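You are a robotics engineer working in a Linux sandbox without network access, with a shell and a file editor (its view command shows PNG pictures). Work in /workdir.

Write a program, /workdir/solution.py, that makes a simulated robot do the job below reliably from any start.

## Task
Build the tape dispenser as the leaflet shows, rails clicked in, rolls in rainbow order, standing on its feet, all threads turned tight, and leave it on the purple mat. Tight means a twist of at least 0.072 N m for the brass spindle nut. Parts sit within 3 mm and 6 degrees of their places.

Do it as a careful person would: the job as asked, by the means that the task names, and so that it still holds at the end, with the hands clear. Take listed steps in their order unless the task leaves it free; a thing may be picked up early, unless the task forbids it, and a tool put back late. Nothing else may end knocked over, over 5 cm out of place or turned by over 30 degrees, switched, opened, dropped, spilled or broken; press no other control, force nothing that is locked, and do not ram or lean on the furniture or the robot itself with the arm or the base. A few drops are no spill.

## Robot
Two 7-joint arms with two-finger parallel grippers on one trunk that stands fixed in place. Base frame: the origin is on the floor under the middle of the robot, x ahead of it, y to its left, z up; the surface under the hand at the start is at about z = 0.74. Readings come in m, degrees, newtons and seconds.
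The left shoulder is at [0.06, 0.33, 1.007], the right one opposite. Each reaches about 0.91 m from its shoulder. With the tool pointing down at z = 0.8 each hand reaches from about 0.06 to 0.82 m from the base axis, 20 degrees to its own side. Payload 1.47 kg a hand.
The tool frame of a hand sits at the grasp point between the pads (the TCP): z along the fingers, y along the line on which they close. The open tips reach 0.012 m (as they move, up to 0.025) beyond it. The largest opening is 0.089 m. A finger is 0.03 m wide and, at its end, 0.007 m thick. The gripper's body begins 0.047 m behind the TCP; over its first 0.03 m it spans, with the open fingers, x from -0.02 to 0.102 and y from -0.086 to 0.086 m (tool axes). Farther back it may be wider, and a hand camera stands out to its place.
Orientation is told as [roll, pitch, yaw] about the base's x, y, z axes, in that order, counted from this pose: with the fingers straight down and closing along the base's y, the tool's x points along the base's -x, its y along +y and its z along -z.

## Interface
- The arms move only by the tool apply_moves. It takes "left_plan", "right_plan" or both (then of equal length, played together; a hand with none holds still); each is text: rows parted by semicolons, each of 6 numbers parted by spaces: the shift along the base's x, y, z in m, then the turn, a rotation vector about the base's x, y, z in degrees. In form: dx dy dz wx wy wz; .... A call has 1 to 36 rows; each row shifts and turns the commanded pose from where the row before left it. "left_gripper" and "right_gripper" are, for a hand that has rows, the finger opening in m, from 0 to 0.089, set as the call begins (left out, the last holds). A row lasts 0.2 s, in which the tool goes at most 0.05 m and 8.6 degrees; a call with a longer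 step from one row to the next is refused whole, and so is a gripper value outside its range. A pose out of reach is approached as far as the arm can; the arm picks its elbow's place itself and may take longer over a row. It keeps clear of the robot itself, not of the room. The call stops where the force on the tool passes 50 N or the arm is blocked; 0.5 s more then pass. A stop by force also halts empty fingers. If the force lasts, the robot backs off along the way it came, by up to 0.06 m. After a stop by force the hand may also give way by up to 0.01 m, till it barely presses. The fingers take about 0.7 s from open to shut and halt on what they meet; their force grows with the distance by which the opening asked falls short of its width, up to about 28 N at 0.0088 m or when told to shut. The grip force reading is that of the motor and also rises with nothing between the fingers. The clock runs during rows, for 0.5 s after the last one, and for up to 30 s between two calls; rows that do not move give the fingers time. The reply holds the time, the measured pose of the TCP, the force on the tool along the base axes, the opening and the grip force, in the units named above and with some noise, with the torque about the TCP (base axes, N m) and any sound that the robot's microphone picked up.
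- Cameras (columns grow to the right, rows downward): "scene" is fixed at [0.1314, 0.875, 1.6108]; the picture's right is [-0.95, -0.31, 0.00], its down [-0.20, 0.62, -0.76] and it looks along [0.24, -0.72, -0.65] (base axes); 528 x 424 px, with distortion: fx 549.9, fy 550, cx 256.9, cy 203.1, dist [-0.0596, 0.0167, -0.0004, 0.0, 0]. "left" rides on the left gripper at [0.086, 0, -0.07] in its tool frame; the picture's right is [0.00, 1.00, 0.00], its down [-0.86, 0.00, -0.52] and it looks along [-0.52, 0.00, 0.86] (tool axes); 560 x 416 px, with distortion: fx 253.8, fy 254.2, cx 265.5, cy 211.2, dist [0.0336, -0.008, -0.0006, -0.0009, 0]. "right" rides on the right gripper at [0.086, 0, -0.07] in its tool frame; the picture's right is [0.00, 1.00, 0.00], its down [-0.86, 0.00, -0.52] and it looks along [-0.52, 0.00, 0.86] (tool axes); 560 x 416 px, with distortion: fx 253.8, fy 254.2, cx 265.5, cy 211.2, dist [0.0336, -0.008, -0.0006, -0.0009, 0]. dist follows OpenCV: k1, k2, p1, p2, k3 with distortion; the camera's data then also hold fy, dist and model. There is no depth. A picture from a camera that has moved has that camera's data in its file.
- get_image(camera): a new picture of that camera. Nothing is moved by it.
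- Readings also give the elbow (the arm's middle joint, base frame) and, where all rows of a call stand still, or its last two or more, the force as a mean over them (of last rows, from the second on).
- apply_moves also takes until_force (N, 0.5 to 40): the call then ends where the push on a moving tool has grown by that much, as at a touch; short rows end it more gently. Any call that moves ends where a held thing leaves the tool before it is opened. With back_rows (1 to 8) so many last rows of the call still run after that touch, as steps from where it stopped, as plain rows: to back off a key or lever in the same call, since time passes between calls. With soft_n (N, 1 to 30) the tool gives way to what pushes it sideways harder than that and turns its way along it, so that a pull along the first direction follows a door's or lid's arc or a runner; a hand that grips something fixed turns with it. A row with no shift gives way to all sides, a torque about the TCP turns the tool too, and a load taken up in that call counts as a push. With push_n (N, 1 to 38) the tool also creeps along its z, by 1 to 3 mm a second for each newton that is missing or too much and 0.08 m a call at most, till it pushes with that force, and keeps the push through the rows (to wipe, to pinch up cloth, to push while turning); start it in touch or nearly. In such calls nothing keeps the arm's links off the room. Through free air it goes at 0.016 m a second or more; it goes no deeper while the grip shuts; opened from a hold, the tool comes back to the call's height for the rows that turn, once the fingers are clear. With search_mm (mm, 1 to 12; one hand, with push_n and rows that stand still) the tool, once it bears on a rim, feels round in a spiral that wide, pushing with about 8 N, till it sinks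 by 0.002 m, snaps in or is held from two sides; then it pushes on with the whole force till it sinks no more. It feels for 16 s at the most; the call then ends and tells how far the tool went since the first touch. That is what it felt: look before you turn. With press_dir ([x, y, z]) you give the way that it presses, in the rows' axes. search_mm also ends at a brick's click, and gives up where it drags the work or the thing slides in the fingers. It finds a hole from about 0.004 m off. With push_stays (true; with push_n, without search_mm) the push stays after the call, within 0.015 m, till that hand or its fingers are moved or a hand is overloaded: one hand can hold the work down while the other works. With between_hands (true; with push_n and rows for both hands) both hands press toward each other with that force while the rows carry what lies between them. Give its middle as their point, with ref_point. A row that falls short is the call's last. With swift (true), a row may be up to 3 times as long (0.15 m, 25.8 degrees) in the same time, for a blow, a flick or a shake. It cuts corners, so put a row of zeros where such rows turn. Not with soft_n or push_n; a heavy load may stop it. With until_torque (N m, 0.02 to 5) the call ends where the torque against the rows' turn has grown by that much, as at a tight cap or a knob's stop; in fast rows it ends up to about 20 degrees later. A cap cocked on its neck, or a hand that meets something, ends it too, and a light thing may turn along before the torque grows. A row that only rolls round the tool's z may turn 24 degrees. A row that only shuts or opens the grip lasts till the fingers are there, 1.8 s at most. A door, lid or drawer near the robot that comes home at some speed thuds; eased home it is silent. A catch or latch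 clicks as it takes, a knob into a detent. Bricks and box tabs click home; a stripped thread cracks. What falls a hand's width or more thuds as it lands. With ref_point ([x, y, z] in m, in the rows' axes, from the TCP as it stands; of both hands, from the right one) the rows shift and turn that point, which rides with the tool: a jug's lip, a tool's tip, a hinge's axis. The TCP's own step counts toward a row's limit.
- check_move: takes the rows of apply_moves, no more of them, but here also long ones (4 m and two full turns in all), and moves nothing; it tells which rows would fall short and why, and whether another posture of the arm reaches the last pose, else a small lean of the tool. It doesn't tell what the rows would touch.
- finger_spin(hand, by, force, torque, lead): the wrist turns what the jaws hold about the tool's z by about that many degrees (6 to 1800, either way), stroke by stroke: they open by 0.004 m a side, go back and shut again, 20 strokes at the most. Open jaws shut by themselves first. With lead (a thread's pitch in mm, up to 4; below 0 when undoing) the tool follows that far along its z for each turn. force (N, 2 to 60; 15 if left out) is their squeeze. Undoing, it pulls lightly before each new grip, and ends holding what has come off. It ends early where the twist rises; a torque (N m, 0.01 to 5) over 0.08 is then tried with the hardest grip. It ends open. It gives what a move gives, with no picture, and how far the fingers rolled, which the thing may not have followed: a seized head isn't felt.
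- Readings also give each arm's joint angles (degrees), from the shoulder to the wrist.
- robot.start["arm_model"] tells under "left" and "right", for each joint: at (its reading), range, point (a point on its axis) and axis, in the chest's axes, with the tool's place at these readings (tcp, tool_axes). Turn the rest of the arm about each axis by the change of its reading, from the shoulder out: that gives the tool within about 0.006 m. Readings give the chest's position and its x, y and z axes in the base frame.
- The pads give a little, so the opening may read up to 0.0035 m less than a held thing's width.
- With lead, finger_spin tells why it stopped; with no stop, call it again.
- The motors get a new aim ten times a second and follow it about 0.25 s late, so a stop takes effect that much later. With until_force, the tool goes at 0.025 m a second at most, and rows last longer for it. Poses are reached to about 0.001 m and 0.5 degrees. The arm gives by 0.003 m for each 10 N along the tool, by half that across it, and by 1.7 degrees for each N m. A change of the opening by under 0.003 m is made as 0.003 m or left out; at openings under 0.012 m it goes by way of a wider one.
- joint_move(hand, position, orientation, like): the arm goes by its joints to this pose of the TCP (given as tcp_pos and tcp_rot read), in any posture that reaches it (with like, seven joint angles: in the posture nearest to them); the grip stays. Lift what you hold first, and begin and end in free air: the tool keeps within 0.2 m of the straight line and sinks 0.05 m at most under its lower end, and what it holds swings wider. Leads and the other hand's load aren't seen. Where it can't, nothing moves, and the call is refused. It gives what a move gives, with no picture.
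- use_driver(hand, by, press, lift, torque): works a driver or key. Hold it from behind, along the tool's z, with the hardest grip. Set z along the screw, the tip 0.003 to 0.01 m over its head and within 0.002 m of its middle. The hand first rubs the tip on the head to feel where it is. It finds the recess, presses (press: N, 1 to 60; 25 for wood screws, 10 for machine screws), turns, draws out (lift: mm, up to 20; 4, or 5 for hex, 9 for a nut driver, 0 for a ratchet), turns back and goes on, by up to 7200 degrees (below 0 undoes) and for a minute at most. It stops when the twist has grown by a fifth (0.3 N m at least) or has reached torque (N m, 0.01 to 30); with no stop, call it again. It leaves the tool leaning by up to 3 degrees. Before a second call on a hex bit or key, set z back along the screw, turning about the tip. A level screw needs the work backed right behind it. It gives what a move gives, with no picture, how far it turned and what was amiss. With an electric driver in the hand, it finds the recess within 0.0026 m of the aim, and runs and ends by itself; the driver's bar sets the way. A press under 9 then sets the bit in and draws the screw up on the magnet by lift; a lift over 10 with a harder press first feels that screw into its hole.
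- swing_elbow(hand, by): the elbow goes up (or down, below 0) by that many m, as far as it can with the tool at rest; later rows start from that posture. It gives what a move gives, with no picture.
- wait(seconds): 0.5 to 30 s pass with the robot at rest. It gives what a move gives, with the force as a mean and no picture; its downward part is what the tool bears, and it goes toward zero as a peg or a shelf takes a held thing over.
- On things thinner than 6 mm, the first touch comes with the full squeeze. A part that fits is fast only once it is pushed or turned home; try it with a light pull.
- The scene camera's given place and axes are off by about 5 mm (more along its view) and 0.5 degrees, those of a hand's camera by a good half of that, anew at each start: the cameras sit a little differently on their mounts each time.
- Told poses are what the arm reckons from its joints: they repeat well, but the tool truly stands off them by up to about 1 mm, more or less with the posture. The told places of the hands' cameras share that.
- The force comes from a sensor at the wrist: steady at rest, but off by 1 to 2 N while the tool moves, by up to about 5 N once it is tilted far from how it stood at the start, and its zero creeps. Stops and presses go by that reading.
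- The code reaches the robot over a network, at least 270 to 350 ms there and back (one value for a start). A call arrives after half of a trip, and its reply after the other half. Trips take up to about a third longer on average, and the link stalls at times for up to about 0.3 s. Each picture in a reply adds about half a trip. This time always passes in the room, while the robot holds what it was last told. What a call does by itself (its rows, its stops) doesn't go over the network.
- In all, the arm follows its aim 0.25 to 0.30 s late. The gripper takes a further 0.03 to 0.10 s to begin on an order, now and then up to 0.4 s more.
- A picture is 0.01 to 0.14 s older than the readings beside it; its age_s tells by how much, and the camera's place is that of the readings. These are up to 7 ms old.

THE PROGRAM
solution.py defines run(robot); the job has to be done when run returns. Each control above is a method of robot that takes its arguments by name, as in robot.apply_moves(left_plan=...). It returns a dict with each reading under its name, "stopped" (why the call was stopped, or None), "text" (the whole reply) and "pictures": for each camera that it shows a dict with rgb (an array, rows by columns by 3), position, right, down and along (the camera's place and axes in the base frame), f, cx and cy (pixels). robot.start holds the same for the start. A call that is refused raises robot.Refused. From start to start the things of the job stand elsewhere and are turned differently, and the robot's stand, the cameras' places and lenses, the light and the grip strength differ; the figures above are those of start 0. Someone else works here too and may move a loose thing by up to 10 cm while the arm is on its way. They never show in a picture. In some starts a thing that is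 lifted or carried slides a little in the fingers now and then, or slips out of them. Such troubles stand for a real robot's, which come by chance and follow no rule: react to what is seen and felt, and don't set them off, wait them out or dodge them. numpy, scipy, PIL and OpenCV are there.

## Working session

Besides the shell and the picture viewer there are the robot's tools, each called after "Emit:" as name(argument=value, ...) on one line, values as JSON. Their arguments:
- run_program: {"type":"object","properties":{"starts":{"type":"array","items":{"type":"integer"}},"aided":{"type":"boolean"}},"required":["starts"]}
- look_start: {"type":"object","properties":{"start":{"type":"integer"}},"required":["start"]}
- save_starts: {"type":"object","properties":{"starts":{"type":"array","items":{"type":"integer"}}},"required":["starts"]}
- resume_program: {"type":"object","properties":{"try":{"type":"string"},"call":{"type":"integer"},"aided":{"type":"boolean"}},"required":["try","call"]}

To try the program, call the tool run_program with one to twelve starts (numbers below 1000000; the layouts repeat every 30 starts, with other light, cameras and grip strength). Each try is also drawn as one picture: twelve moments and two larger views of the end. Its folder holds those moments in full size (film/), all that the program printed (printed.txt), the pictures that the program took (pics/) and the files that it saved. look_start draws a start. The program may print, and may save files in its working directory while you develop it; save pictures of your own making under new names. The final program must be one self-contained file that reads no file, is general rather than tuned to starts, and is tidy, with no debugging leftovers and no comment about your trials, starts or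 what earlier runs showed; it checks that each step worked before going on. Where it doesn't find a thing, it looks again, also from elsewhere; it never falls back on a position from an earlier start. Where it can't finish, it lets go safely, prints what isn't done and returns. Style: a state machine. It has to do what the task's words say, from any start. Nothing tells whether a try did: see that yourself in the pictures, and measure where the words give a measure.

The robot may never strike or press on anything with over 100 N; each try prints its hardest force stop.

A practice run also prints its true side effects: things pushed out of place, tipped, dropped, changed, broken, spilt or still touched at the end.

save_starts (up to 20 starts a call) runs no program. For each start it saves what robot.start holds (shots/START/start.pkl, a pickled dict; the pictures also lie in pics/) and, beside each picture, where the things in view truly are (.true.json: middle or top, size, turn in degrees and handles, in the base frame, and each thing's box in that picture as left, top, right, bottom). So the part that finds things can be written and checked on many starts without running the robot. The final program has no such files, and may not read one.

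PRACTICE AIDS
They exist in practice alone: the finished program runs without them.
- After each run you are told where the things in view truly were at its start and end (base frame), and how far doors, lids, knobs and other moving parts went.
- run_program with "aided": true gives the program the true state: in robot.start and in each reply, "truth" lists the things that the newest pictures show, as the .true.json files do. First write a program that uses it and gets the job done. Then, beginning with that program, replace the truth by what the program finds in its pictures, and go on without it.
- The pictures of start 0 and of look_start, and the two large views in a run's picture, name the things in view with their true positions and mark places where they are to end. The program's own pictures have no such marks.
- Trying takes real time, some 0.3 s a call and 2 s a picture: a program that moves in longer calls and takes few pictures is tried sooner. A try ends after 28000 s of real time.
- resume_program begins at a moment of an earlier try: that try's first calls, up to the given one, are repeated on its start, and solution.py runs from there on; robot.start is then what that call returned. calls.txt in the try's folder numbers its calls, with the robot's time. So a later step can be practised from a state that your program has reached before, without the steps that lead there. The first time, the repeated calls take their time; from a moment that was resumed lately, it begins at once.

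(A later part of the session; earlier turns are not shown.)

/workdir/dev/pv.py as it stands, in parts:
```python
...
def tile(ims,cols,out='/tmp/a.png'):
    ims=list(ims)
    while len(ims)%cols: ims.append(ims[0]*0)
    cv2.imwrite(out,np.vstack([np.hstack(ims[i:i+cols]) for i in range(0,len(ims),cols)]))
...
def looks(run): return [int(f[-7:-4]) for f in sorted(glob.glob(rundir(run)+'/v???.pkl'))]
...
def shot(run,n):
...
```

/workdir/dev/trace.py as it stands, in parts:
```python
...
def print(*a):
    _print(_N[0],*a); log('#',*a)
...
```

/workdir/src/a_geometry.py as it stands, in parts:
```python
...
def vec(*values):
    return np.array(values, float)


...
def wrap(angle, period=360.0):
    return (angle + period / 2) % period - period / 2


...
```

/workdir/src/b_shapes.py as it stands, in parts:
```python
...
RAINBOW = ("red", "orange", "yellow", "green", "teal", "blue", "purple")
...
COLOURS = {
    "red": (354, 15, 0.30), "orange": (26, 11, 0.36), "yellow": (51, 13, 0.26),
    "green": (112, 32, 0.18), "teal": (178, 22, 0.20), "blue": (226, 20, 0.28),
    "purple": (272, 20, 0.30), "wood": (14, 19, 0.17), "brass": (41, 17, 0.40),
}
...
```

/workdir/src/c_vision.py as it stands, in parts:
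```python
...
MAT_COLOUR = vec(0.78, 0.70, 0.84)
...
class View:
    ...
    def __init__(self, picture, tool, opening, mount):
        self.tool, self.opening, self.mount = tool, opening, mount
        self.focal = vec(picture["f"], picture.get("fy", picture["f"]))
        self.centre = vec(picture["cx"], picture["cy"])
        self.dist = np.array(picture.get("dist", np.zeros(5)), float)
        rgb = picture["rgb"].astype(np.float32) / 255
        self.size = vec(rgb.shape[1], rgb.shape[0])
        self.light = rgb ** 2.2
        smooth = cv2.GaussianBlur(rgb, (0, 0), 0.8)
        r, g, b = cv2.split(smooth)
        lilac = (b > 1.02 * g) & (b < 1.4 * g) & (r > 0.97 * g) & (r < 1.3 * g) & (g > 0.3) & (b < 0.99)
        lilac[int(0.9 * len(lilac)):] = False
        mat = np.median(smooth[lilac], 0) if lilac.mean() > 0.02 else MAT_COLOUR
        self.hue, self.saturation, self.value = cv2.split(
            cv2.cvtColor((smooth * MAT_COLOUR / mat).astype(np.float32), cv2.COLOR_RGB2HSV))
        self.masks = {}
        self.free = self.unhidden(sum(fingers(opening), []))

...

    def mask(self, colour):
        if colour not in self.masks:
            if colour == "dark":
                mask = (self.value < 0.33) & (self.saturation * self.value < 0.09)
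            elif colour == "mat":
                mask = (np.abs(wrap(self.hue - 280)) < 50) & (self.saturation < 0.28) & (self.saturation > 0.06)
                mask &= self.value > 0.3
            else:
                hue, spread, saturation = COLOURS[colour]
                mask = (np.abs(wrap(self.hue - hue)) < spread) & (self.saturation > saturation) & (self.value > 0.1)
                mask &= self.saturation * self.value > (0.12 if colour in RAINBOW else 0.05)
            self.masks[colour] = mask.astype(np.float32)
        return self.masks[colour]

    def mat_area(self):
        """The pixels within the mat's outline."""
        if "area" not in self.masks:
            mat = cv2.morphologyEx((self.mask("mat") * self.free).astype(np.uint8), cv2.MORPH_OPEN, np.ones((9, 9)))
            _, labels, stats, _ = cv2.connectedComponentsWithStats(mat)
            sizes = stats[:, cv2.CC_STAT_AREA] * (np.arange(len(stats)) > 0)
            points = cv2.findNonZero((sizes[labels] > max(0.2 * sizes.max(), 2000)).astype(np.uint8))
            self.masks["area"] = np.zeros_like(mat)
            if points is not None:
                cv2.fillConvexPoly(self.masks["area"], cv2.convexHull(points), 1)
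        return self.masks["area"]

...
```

Emit:
run_program(starts=[2,7,16], aided=true)

```text
start 2: the program ran to its end; ended at 200 s after 101 calls; force stops 0; side effects: none; picture: runs/020_start2/film.png
truly, at the start (base frame, m): purple mat top [0.493, -0.088, 0.752], turned -89.0 degrees; dispenser frame middle [0.538, -0.09, 0.822], turned -89.0 degrees; red washi roll middle [0.495, 0.047, 0.759], turned 91.0 degrees; orange washi roll middle [0.577, 0.188, 0.759], turned 91.0 degrees; yellow washi roll middle [0.492, 0.187, 0.759], turned 91.0 degrees; green washi roll middle [0.58, 0.048, 0.759], turned 91.0 degrees; teal washi roll middle [0.579, 0.118, 0.759], turned 91.0 degrees; blue washi roll middle [0.491, 0.257, 0.759], turned 91.0 degrees; purple washi roll middle [0.576, 0.258, 0.759], turned 91.0 degrees; end plate middle [0.492, -0.271, 0.758], turned -89.0 degrees; tape rail middle [0.612, -0.308, 0.819], turned 91.0 degrees; tape rail middle [0.614, -0.364, 0.819], turned 91.0 degrees; brass spindle nut middle [0.504, -0.388, 0.759], turned 91.0 degrees; black washi roll middle [0.494, 0.117, 0.759], turned 91.0 degrees; purple project board middle [0.493, -0.088, 0.764], turned -89.0 degrees
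truly, at the end (base frame, m): purple mat top [0.493, -0.088, 0.752], turned -89.0 degrees; dispenser frame middle [0.402, -0.092, 0.822], turned -86.0 degrees; red washi roll middle [0.554, 0.056, 0.769], turned 88.0 degrees; orange washi roll middle [0.577, 0.188, 0.759], turned 91.0 degrees; yellow washi roll middle [0.568, 0.118, 0.774], turned 87.0 degrees; green washi roll middle [0.58, 0.048, 0.759], turned 91.0 degrees; teal washi roll middle [0.579, 0.118, 0.759], turned 91.0 degrees; blue washi roll middle [0.343, 0.067, 0.759], turned 90.0 degrees; purple washi roll middle [0.576, 0.258, 0.759], turned 91.0 degrees; end plate middle [0.492, -0.271, 0.758], turned -89.0 degrees; tape rail middle [0.595, -0.276, 0.758], turned 152.0 degrees; tape rail middle [0.506, -0.343, 0.758], turned -108.0 degrees; brass spindle nut middle [0.399, -0.362, 0.759], turned 101.0 degrees; black washi roll middle [0.494, 0.117, 0.759], turned 91.0 degrees; purple project board middle [0.493, -0.088, 0.764], turned -89.0 degrees; letter b peg middle [0.628, -0.613, 0.764], turned -180.0 degrees

start 7: the program ran to its end; ended at 203 s after 101 calls; force stops 0; side effects: none; picture: runs/020_start7/film.png
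truly, at the start (base frame, m): purple mat top [0.478, -0.099, 0.752], turned -91.0 degrees; dispenser frame middle [0.523, -0.103, 0.822], turned -91.0 degrees; red washi roll middle [0.485, 0.036, 0.759], turned 89.0 degrees; orange washi roll middle [0.573, 0.174, 0.759], turned 89.0 degrees; yellow washi roll middle [0.488, 0.176, 0.759], turned 89.0 degrees; green washi roll middle [0.57, 0.034, 0.759], turned 89.0 degrees; teal washi roll middle [0.572, 0.104, 0.759], turned 89.0 degrees; blue washi roll middle [0.489, 0.246, 0.759], turned 89.0 degrees; purple washi roll middle [0.574, 0.244, 0.759], turned 89.0 degrees; end plate middle [0.469, -0.282, 0.758], turned -91.0 degrees; tape rail middle [0.589, -0.323, 0.819], turned 89.0 degrees; tape rail middle [0.587, -0.379, 0.819], turned 89.0 degrees; brass spindle nut middle [0.477, -0.399, 0.759], turned 89.0 degrees; black washi roll middle [0.487, 0.106, 0.759], turned 89.0 degrees; purple project board middle [0.478, -0.099, 0.764], turned -91.0 degrees
truly, at the end (base frame, m): dispenser frame middle [0.383, -0.098, 0.822], turned -93.0 degrees; red washi roll middle [0.544, 0.039, 0.769], turned 90.0 degrees; orange washi roll middle [0.573, 0.174, 0.759], turned 89.0 degrees; yellow washi roll middle [0.563, 0.103, 0.774], turned 92.0 degrees; green washi roll middle [0.57, 0.034, 0.759], turned 89.0 degrees; teal washi roll middle [0.572, 0.104, 0.759], turned 89.0 degrees; blue washi roll middle [0.339, 0.059, 0.759], turned 84.0 degrees; purple washi roll middle [0.574, 0.244, 0.759], turned 89.0 degrees; end plate middle [0.469, -0.282, 0.758], turned -91.0 degrees; tape rail middle [0.623, -0.182, 0.758], turned -136.0 degrees; tape rail middle [0.515, -0.41, 0.758], turned 149.0 degrees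; brass spindle nut middle [0.372, -0.369, 0.759], turned 98.0 degrees; black washi roll middle [0.487, 0.106, 0.759], turned 89.0 degrees; purple project board middle [0.478, -0.099, 0.764], turned -91.0 degrees

start 16: the program ran to its end; ended at 201 s after 101 calls; force stops 0; side effects: none; picture: runs/020_start16/film.png
truly, at the start (base frame, m): purple mat top [0.475, -0.135, 0.752], turned -89.0 degrees; dispenser frame middle [0.52, -0.137, 0.822], turned -89.0 degrees; red washi roll middle [0.479, 0.001, 0.759], turned 91.0 degrees; orange washi roll middle [0.562, 0.142, 0.759], turned 91.0 degrees; yellow washi roll middle [0.477, 0.141, 0.759], turned 91.0 degrees; green washi roll middle [0.564, 0.002, 0.759], turned 91.0 degrees; teal washi roll middle [0.563, 0.072, 0.759], turned 91.0 degrees; blue washi roll middle [0.476, 0.21, 0.759], turned 91.0 degrees; purple washi roll middle [0.561, 0.212, 0.759], turned 91.0 degrees; end plate middle [0.473, -0.318, 0.758], turned -89.0 degrees; tape rail middle [0.593, -0.355, 0.819], turned 91.0 degrees; tape rail middle [0.594, -0.411, 0.819], turned 91.0 degrees; brass spindle nut middle [0.484, -0.434, 0.759], turned 91.0 degrees; purple project board middle [0.475, -0.135, 0.764], turned -89.0 degrees; black washi roll middle [0.478, 0.071, 0.759], turned 91.0 degrees
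truly, at the end (base frame, m): dispenser frame middle [0.382, -0.136, 0.822], turned -85.0 degrees; red washi roll middle [0.538, 0.007, 0.769], turned 89.0 degrees; orange washi roll middle [0.562, 0.142, 0.759], turned 91.0 degrees; yellow washi roll middle [0.555, 0.071, 0.774], turned 91.0 degrees; green washi roll middle [0.564, 0.002, 0.759], turned 91.0 degrees; teal washi roll middle [0.563, 0.072, 0.759], turned 91.0 degrees; blue washi roll middle [0.329, 0.02, 0.759], turned 86.0 degrees; purple washi roll middle [0.561, 0.212, 0.759], turned 91.0 degrees; end plate middle [0.473, -0.318, 0.758], turned -89.0 degrees; tape rail middle [0.573, -0.231, 0.758], turned 94.0 degrees; tape rail middle [0.519, -0.491, 0.758], turned 18.0 degrees; brass spindle nut middle [0.375, -0.408, 0.759], turned 103.0 degrees; black washi roll middle [0.478, 0.071, 0.759], turned 91.0 degrees; purple project board middle [0.475, -0.135, 0.764], turned -89.0 degrees
```

```bash
cd /workdir && cat > /tmp/t.py <<'E'
exec(open('/workdir/dev/pv.py').read())
ims=[]
for r in ('020_start2','020_start7','020_start16'):
    L=looks(r)[-9:]; print(L)
    ims+=[shot(r,L[i]).rgb[:,:,::-1] for i in (0,3,7)]
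tile(ims,3)
print([ (t['name'],t['centre'],t['yaw'],t['tilt'],t['size']) for t in shot('020_start2',looks('020_start2')[-9]).d['truth'] if 'rail' in t['name'] or 'red' in t['name']])
E
python /tmp/t.py
```

```text
[84, 86, 88, 90, 92, 94, 97, 99, 101]
[84, 86, 88, 90, 92, 94, 97, 99, 101]
[84, 86, 88, 90, 92, 94, 97, 99, 101]
[('red washi roll', [0.554, 0.056, 0.769], 88.0, 33, [0.04, 0.04, 0.015]), ('tape rail', [0.595, -0.276, 0.758], 152.0, 90, [0.012, 0.012, 0.126]), ('tape rail', [0.506, -0.343, 0.758], -108.0, 90, [0.012, 0.012, 0.126])]
```

View /tmp/a.png

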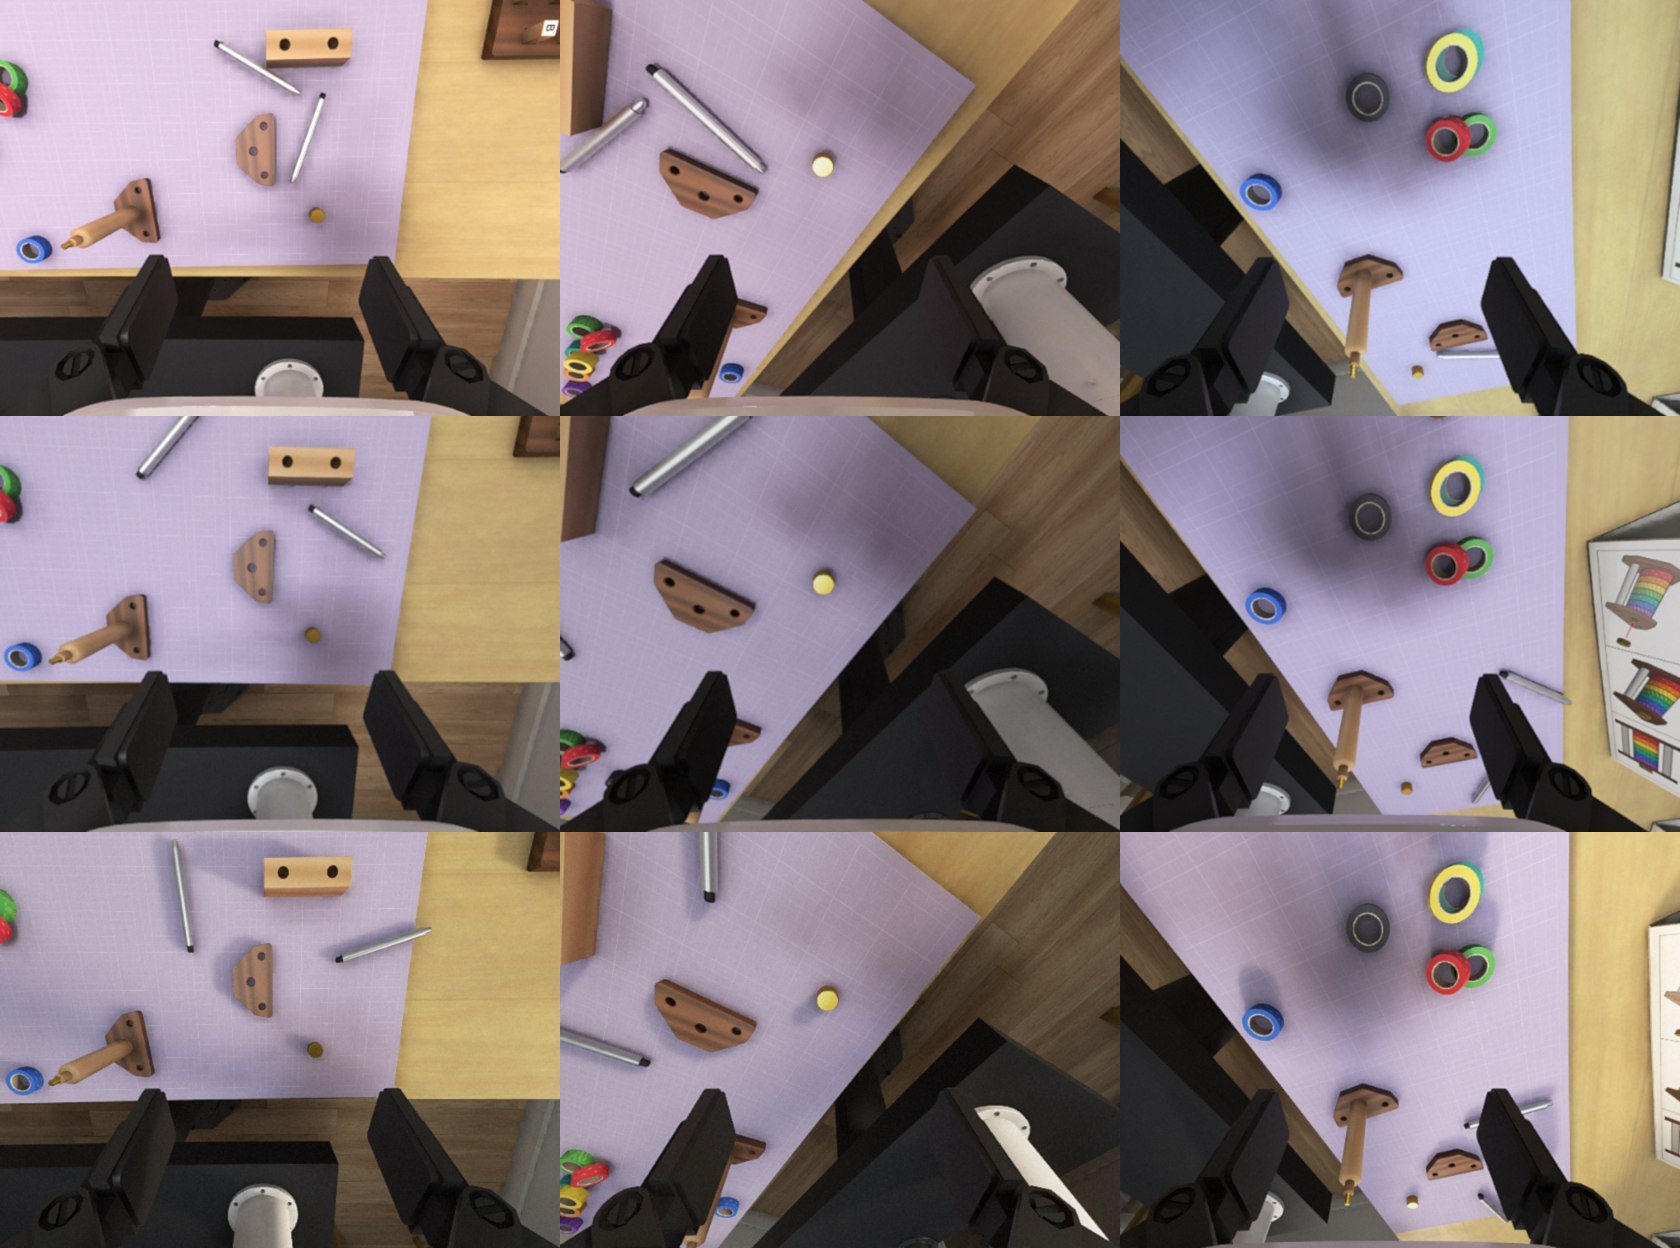

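```bash
cd /workdir && python - <<'E'
s=open('src/c_vision.py').read()
a=s.index("        self.hue, self.saturation, self.value = cv2.split("); b=s.index("        self.masks = {}")
s=s[:a]+'''        balanced = (smooth * MAT_COLOUR / mat).astype(np.float32)
        self.hue, self.saturation, self.value = cv2.split(cv2.cvtColor(balanced, cv2.COLOR_RGB2HSV))
        self.lilac = balanced @ vec(0.5, -1, 0.5) / (self.value + 0.05)
        self.glare = (r > 0.93) & (g > 0.93)
'''+s[b:]
a=s.index("    def mask(self, colour)"); b=s.index("    def mat_area")
s=s[:a]+'''    def mask(self, colour):
        if colour not in self.masks:
            hue, saturation, value = self.hue, self.saturation, self.value
            if colour == "dark":
                mask = (value < 0.42) & (saturation * value < 0.09) & ((value < 0.28) | (self.lilac < 0.07))
            elif colour == "steel":
                mask = (self.lilac < 0.06) & (saturation < 0.15) & (value > 0.2)
            elif colour == "mat":
                mask = (np.abs(wrap(hue - 280)) < 50) & (saturation < 0.28) & (saturation > 0.06) & (value > 0.3)
            else:
                middle, half_width, least = COLOURS[colour]
                mask = (np.abs(wrap(hue - middle)) < half_width) & (saturation > least) & (value > 0.1)
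                mask &= saturation * value > (0.12 if colour in RAINBOW else 0.05)
                if colour == "brass":
                    mask |= (self.glare | (np.abs(hue - 52) < 18) & (value > 0.8)) & (self.lilac < 0.02)
            self.masks[colour] = mask.astype(np.float32)
        return self.masks[colour]

'''+s[b:]
open('src/c_vision.py','w').write(s)
E
cat > /tmp/t.py <<'E'
exec(open('/workdir/dev/pv.py').read())
ims=[]
for r in ('020_start2','020_start7','020_start16'):
    L=looks(r)[-9:]
    for i in (0,3,7):
        v=shot(r,L[i]); im=(v.rgb[:,:,::-1]*0.45).astype(np.uint8)
        for c,col in (('steel',(255,255,0)),('dark',(0,0,255)),('brass',(0,255,255))): im[v.mask(c)>0]=col
        ims.append(im[:290])
tile(ims,3)
E
python /tmp/t.py
```

```text
(no output)
```

View /tmp/a.png

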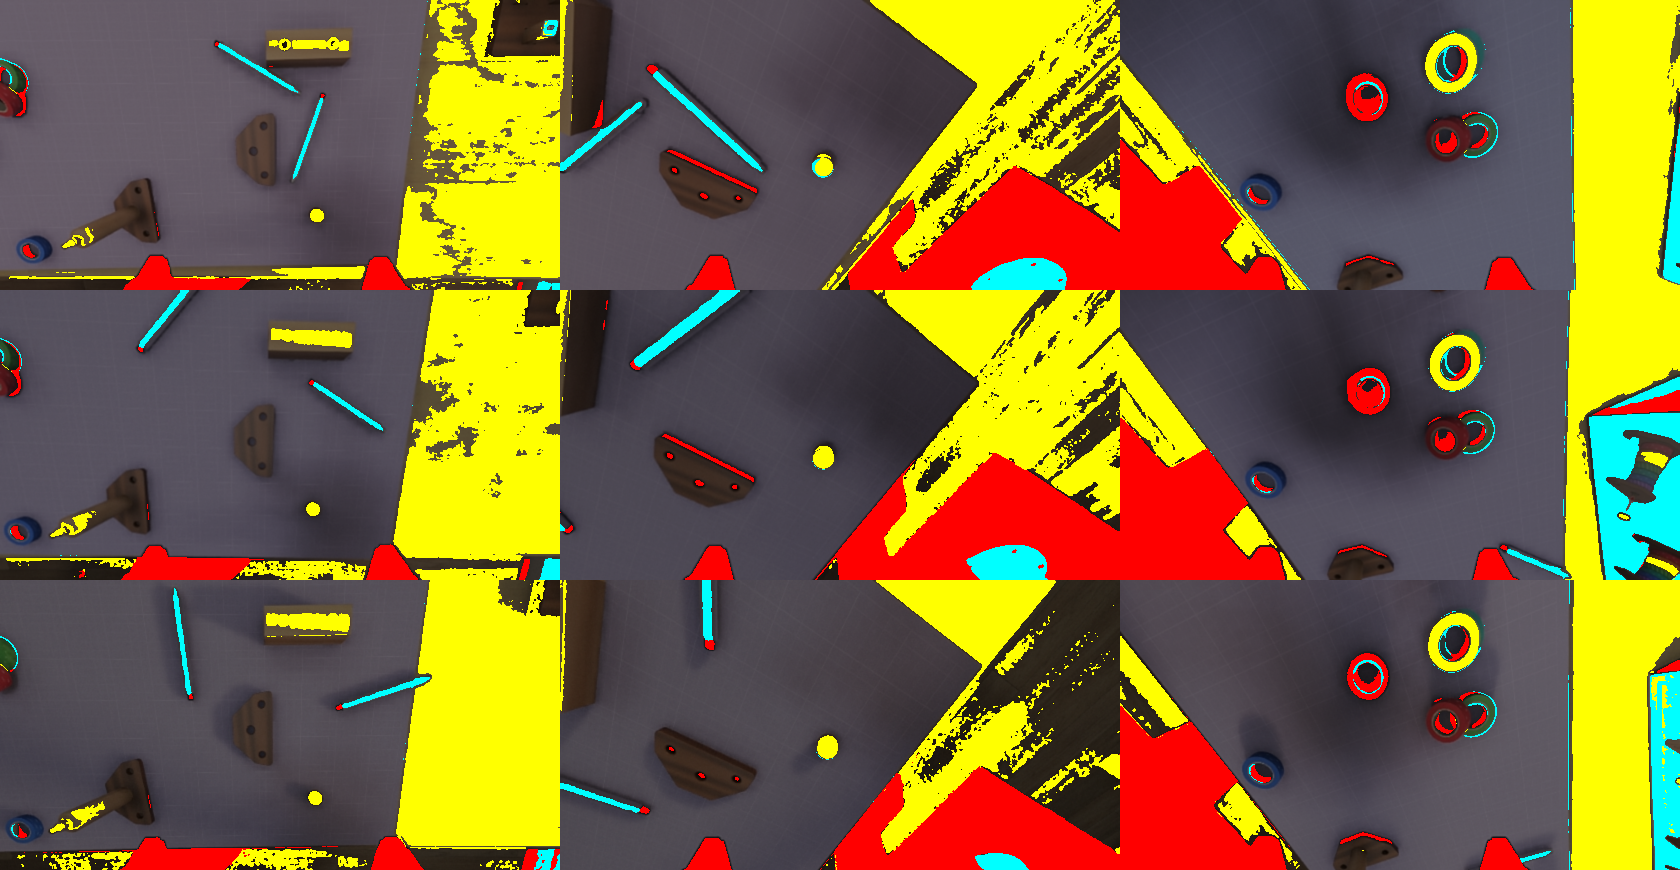

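```bash
cd /workdir && cat build.sh && wc -l src/*.py dev/*.py
```

```text
#!/bin/bash
# build.sh [dev [extra files]] : concatenates src into solution.py
cd /workdir
python - "$@" <<'P'
import glob,sys
s="\n\n\n".join(open(f).read().strip("\n") for f in sorted(glob.glob("src/[a-z]_*.py")))+"\n"
if sys.argv[1:]:
    s+=open("dev/trace.py").read()
    for f in sys.argv[2:]: s+="\n"+open(f).read()
open("solution.py","w").write(s)
compile(s,"solution.py","exec")
P
   106 src/a_geometry.py
   170 src/b_shapes.py
   275 src/c_vision.py
    64 src/d_search.py
   194 src/e_arm.py
   104 src/f_parts.py
    98 src/g_table.py
   153 src/h_hands.py
   312 src/i_steps.py
    18 dev/_state.py
    40 dev/cam.py
    22 dev/dv.py
    25 dev/e1.py
     7 dev/e10.py
    23 dev/e11.py
    28 dev/e2.py
    33 dev/e3.py
    31 dev/e4.py
    29 dev/e5.py
    30 dev/e6.py
    33 dev/e7.py
    18 dev/e8.py
    10 dev/e9.py
    33 dev/fit.py
   105 dev/geo_fit.py
    78 dev/kin.py
    32 dev/lib0.py
    41 dev/lib1.py
    33 dev/mkstate.py
     1 dev/model0.py
    33 dev/plan.py
    53 dev/pv.py
    93 dev/trace.py
  2325 total
```

```bash
cd /workdir && cat src/a_geometry.py src/b_shapes.py
```

```text
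"""Builds the washi tape dispenser with a two-armed robot.

The work is a state machine that follows the leaflet: rails, rolls, end plate, nut, and
then the dispenser is turned onto its feet. Parts are found in the hand cameras' pictures
by fitting their outlines. Lengths are in metres and angles in degrees unless noted.
"""
import copy
import enum
import functools

import cv2
import numpy as np
from scipy.ndimage import gaussian_filter1d
from scipy.spatial import ConvexHull, cKDTree
from scipy.spatial.transform import Rotation

# ----------------------------------------------------------------------------- geometry

EX, EY, EZ = np.eye(3)
TOOL_DOWN = np.diag([-1.0, 1.0, -1.0])


def vec(*values):
    return np.array(values, float)


def norm(v):
    return np.linalg.norm(v, axis=-1)


def unit(v):
    return v / (norm(v)[..., None] + 1e-12)


def turn(rotvec):
    """Rotation matrix of a rotation vector in degrees."""
    return cv2.Rodrigues(np.radians(np.asarray(rotvec, float)))[0]


def rotvec_of(R):
    return Rotation.from_matrix(R).as_rotvec(degrees=True)


def wrap(angle, period=360.0):
    return (angle + period / 2) % period - period / 2


def bearing(v):
    return float(np.degrees(np.arctan2(v[1], v[0])))


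def angle_between(a, b):
    return float(np.degrees(np.arccos(np.clip(unit(a) @ unit(b), -1, 1))))


def tool_axes(side, lean=0.0):
    """The tool pointing down with its camera at the bearing side, fingers leaning that way."""
    return turn(EZ * (side + 180)) @ TOOL_DOWN @ turn(EY * lean)


def swing_of(R):
    """The shortest turn that leans a tool from straight down to these axes."""
    return unit(np.cross(-EZ, R[:, 2])) * angle_between(-EZ, R[:, 2])


def side_of(R):
    """The bearing of the tool's camera once the tool is swung back to straight down."""
    return bearing(turn(-swing_of(R)) @ R[:, 0])


class Pose:
    """A rigid placement. pose @ pose composes, pose(points) maps points out of the frame."""

    def __init__(self, p=(0, 0, 0), R=np.eye(3)):
        self.p, self.R = np.array(p, float), np.array(R, float)

    def __call__(self, points):
        return np.asarray(points, float) @ self.R.T + self.p

    def __matmul__(self, other):
        return Pose(self(other.p), self.R @ other.R)

    def inverse(self):
        return Pose(-self.p @ self.R, self.R.T)

    def shifted(self, shift):
        return Pose(self.p + shift, self.R)

    def raised(self, height):
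        return self.shifted(EZ * height)

    def turned(self, rotvec, pivot=None):
        R, pivot = turn(rotvec), self.p if pivot is None else pivot
        return Pose(pivot + R @ (self.p - pivot), R @ self.R)

    def backed(self, distance):
        return self.shifted(-distance * self.axis)

    @property
    def axis(self):
        return self.R[:, 2]

    @property
    def yaw(self):
        return bearing(self.R[:, 0])


# ------------------------------------------------------------------------------- shapes

MAT_TOP = 0.752
PLATE_THICK = 0.012
RAIL_HOLES = (vec(0.033, -0.015, 0), vec(-0.033, -0.015, 0))
FOOT_EDGE, HEAD_EDGE = -0.030, 0.024
SPINDLE_SHOULDER, SPINDLE_TOP = 0.120, 0.141
RAIL_LENGTH, RAIL_SEAT, RAIL_PITCH = 0.126, 0.004, 0.056
RAILS_WIDTH = 0.078
BLOCK_TOP = 0.036
ROLL_RADIUS, ROLL_HEIGHT = 0.020, 0.015
NUT_HEIGHT, NUT_PITCH = 0.014, 0.001
RAINBOW = ("red", "orange", "yellow", "green", "teal", "blue", "purple")

# Middle and half width of hue, and least saturation, in a picture balanced on the mat.
COLOURS = {
    "red": (354, 15, 0.30), "orange": (26, 11, 0.36), "yellow": (51, 13, 0.26),
    "green": (112, 32, 0.18), "teal": (178, 22, 0.20), "blue": (226, 20, 0.28),
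    "purple": (272, 20, 0.30), "wood": (14, 19, 0.17), "brass": (41, 17, 0.40),
}


def ring(radius, z, at=(0.0, 0.0), n=36):
    a = np.arange(n) * 2 * np.pi / n
    return np.c_[at[0] + radius * np.cos(a), at[1] + radius * np.sin(a), np.full(n, z)]


def rounded(corners, radius):
    """A convex polygon with its corners rounded."""
    corners, points = np.array(corners, float), []
    for i, corner in enumerate(corners):
        a, b = unit(corners[i - 1] - corner), unit(corners[(i + 1) % len(corners)] - corner)
        half = np.arccos(a @ b) / 2
        middle = corner + unit(a + b) * radius / np.sin(half)
        first, last = (corner + d * radius / np.tan(half) - middle for d in (a, b))
        points += [middle + radius * unit(first + (last - first) * t) for t in np.linspace(0, 1, 5)]
    return np.array(points)


class Solid:
    """A convex piece of a thing. A flat one is a mark on a face, such as a hole's rim."""

    def __init__(self, vertices, colour=None, flat=False):
        self.vertices, self.colour, self.flat = np.array(vertices, float), colour, flat
        if not flat:
            self.planes = np.unique(np.round(ConvexHull(self.vertices).equations, 6), axis=0)

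    def crossing(self, eye, points):
        """Whether the rays from eye (at 0) through points (at 1) meet the solid, and where."""
        gap = self.planes[:, :3] @ eye + self.planes[:, 3] + 1e-4
        rate = (points - eye) @ self.planes[:, :3].T
        t = -gap / np.where(np.abs(rate) < 1e-12, 1e-12, rate)
        enter = np.where(rate < 0, t, -np.inf).max(1)
        leave = np.where(rate >= 0, t, np.inf).min(1)
        return (enter < leave) & (leave > 0), enter

    def moved(self, pose):
        solid = copy.copy(self)
        solid.vertices = pose(self.vertices)
        if not self.flat:
            normals = self.planes[:, :3] @ pose.R.T
            solid.planes = np.c_[normals, self.planes[:, 3] - normals @ pose.p]
        return solid


def lathe(profile, colour=None, at=(0.0, 0.0)):
    return Solid(np.vstack([ring(r, z, at) for r, z in profile]), colour)


def disc(radius, z, colour=None, at=(0.0, 0.0)):
    return Solid(ring(radius, z, at), colour, flat=True)


def prism(outline, low, high, colour=None):
    return Solid(np.vstack([np.c_[outline, np.full(len(outline), z)] for z in (low, high)]), colour)


def box(xs, ys, zs, colour=None):
    return Solid([(x, y, z) for x in xs for y in ys for z in zs], colour)


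def placed(shape, pose):
    return [solid.moved(pose) for solid in shape]


PLATE_OUTLINE = rounded([(-0.050, FOOT_EDGE), (0.050, FOOT_EDGE), (0.046, -0.006), (0.018, HEAD_EDGE),
                         (-0.018, HEAD_EDGE), (-0.046, -0.006)], 0.0047)
SIDE = [prism(PLATE_OUTLINE, 0, PLATE_THICK, "wood")] + [disc(0.0052, PLATE_THICK, "hole", h) for h in RAIL_HOLES]
END_PLATE = SIDE + [disc(0.0059, PLATE_THICK, "hole")]
FRAME = SIDE + [lathe([(0.0115, PLATE_THICK), (0.0115, 0.1167), (0.010, 0.1185)], "wood"),
                lathe([(0.005, 0.1185), (0.005, 0.1306), (0.004, 0.1316)], "wood"),
                lathe([(0.003, 0.1316), (0.003, SPINDLE_TOP - 0.001), (0.002, SPINDLE_TOP)], "brass")]
RAIL = [lathe([(0.006, 0.008), (0.006, 0.116)]),
        lathe([(0.004, 0.116), (0.004, 0.123), (0.0026, RAIL_LENGTH)]),
        lathe([(0.003, 0.0), (0.004, 0.002), (0.004, 0.008)])]
BLOCK = [box((-0.015, 0.015), (-0.05, 0.05), (0, BLOCK_TOP), "wood")]
NUT = [lathe([(0.0108, 0), (0.0108, NUT_HEIGHT - 0.0008), (0.010, NUT_HEIGHT)], "brass")]
ROLLS = {colour: [lathe([(ROLL_RADIUS, 0), (ROLL_RADIUS, ROLL_HEIGHT)], colour), disc(0.0133, ROLL_HEIGHT)]
         for colour in RAINBOW + ("dark",)}
ENVELOPE = [prism(PLATE_OUTLINE, 0, SPINDLE_SHOULDER + PLATE_THICK + NUT_HEIGHT)]
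FOOTPRINT = np.array([(x, FOOT_EDGE, z) for x in (-0.05, 0.05) for z in (0, SPINDLE_SHOULDER + PLATE_THICK)])

FULL_OPEN = 0.089


def tip_reach(opening):
    """How far the finger tips lie beyond the TCP: the fingers swing on links."""
    return 0.055 * np.sqrt(1 - (opening / 0.110 - 0.149) ** 2) - 0.0290


@functools.lru_cache(maxsize=64)
def fingers(opening):
    """The fingers in the tool's frame, and the links that carry them."""
    tip, blades, links = tip_reach(opening), [], []
    root = tip - 0.040
    pad = rounded([(-0.0149, root), (0.0149, root), (0.0149, tip - 0.0015), (-0.0149, tip - 0.0015)], 0.0032)
    back = rounded([(-0.0156, root), (0.0156, root), (0.0156, tip), (-0.0156, tip)], 0.004)
    for sign in (-1, 1):
        def across(*depths):
            return [sign * (opening / 2 + d) for d in depths]
        blades += [Solid([(x, y, z) for x, z in pad for y in across(0.0002, 0.0022)], "dark"),
                   Solid([(x, y, z) for x, z in back for y in across(0.0022, 0.0075)], "dark"),
                   box((-0.0062, 0.0062), across(0.0022, 0.0154), (root, tip - 0.0106), "dark")]
        knuckle = [(y, z) for y in across(0.002, 0.030) for z in (tip - 0.051, tip - 0.039)]
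        pivots = [(sign * y, -0.067) for y in (0.005, 0.068 + 0.2 * opening)]
        links.append(Solid([(x, y, z) for x in (-0.018, 0.018) for y, z in knuckle + pivots]))
    return blades, links


def slab(outline, half_width):
    """A piece of the gripper from its outline as seen along the closing line."""
    return Solid([(x, y, z) for x, z in outline for y in (-half_width, half_width)])


BODY = [slab([(-0.020, -0.047), (0.031, -0.047), (0.038, -0.15), (-0.038, -0.15)], 0.051),
        slab([(0.073, -0.078), (0.098, -0.064), (0.109, -0.089), (0.086, -0.105), (0.033, -0.130)], 0.015),
        slab([(-0.057, -0.080), (-0.030, -0.080), (-0.030, -0.125), (-0.057, -0.125)], 0.025),
        lathe([(0.055, -0.30), (0.055, -0.145)])]


def gripper(opening):
    return sum(fingers(opening), BODY)


def cloud(shape, spacing=0.005):
    """Points along the edges of a shape's pieces, for telling how near it comes to the hand."""
    points = []
    for solid in shape:
        if not solid.flat:
            for triangle in solid.vertices[ConvexHull(solid.vertices).simplices]:
                for a, b in zip(triangle, np.roll(triangle, 1, 0)):
                    points.append(np.linspace(a, b, 2 + int(norm(b - a) / spacing)))
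    points = np.vstack(points)
    return points[np.unique(np.round(points / spacing), axis=0, return_index=True)[1]]


def clearance(solids, pose, points):
    """The least distance from the solids, placed at the pose, to the points (0.1 at most)."""
    local, least = pose.inverse()(points), 0.1
    for solid in solids:
        if not solid.flat:
            near = local[((local > solid.vertices.min(0) - least) & (local < solid.vertices.max(0) + least)).all(1)]
            if len(near):
                least = min(least, (near @ solid.planes[:, :3].T + solid.planes[:, 3]).max(1).min())
    return least


def lowest(solids, pose):
    return min(pose(solid.vertices)[:, 2].min() for solid in solids)
```

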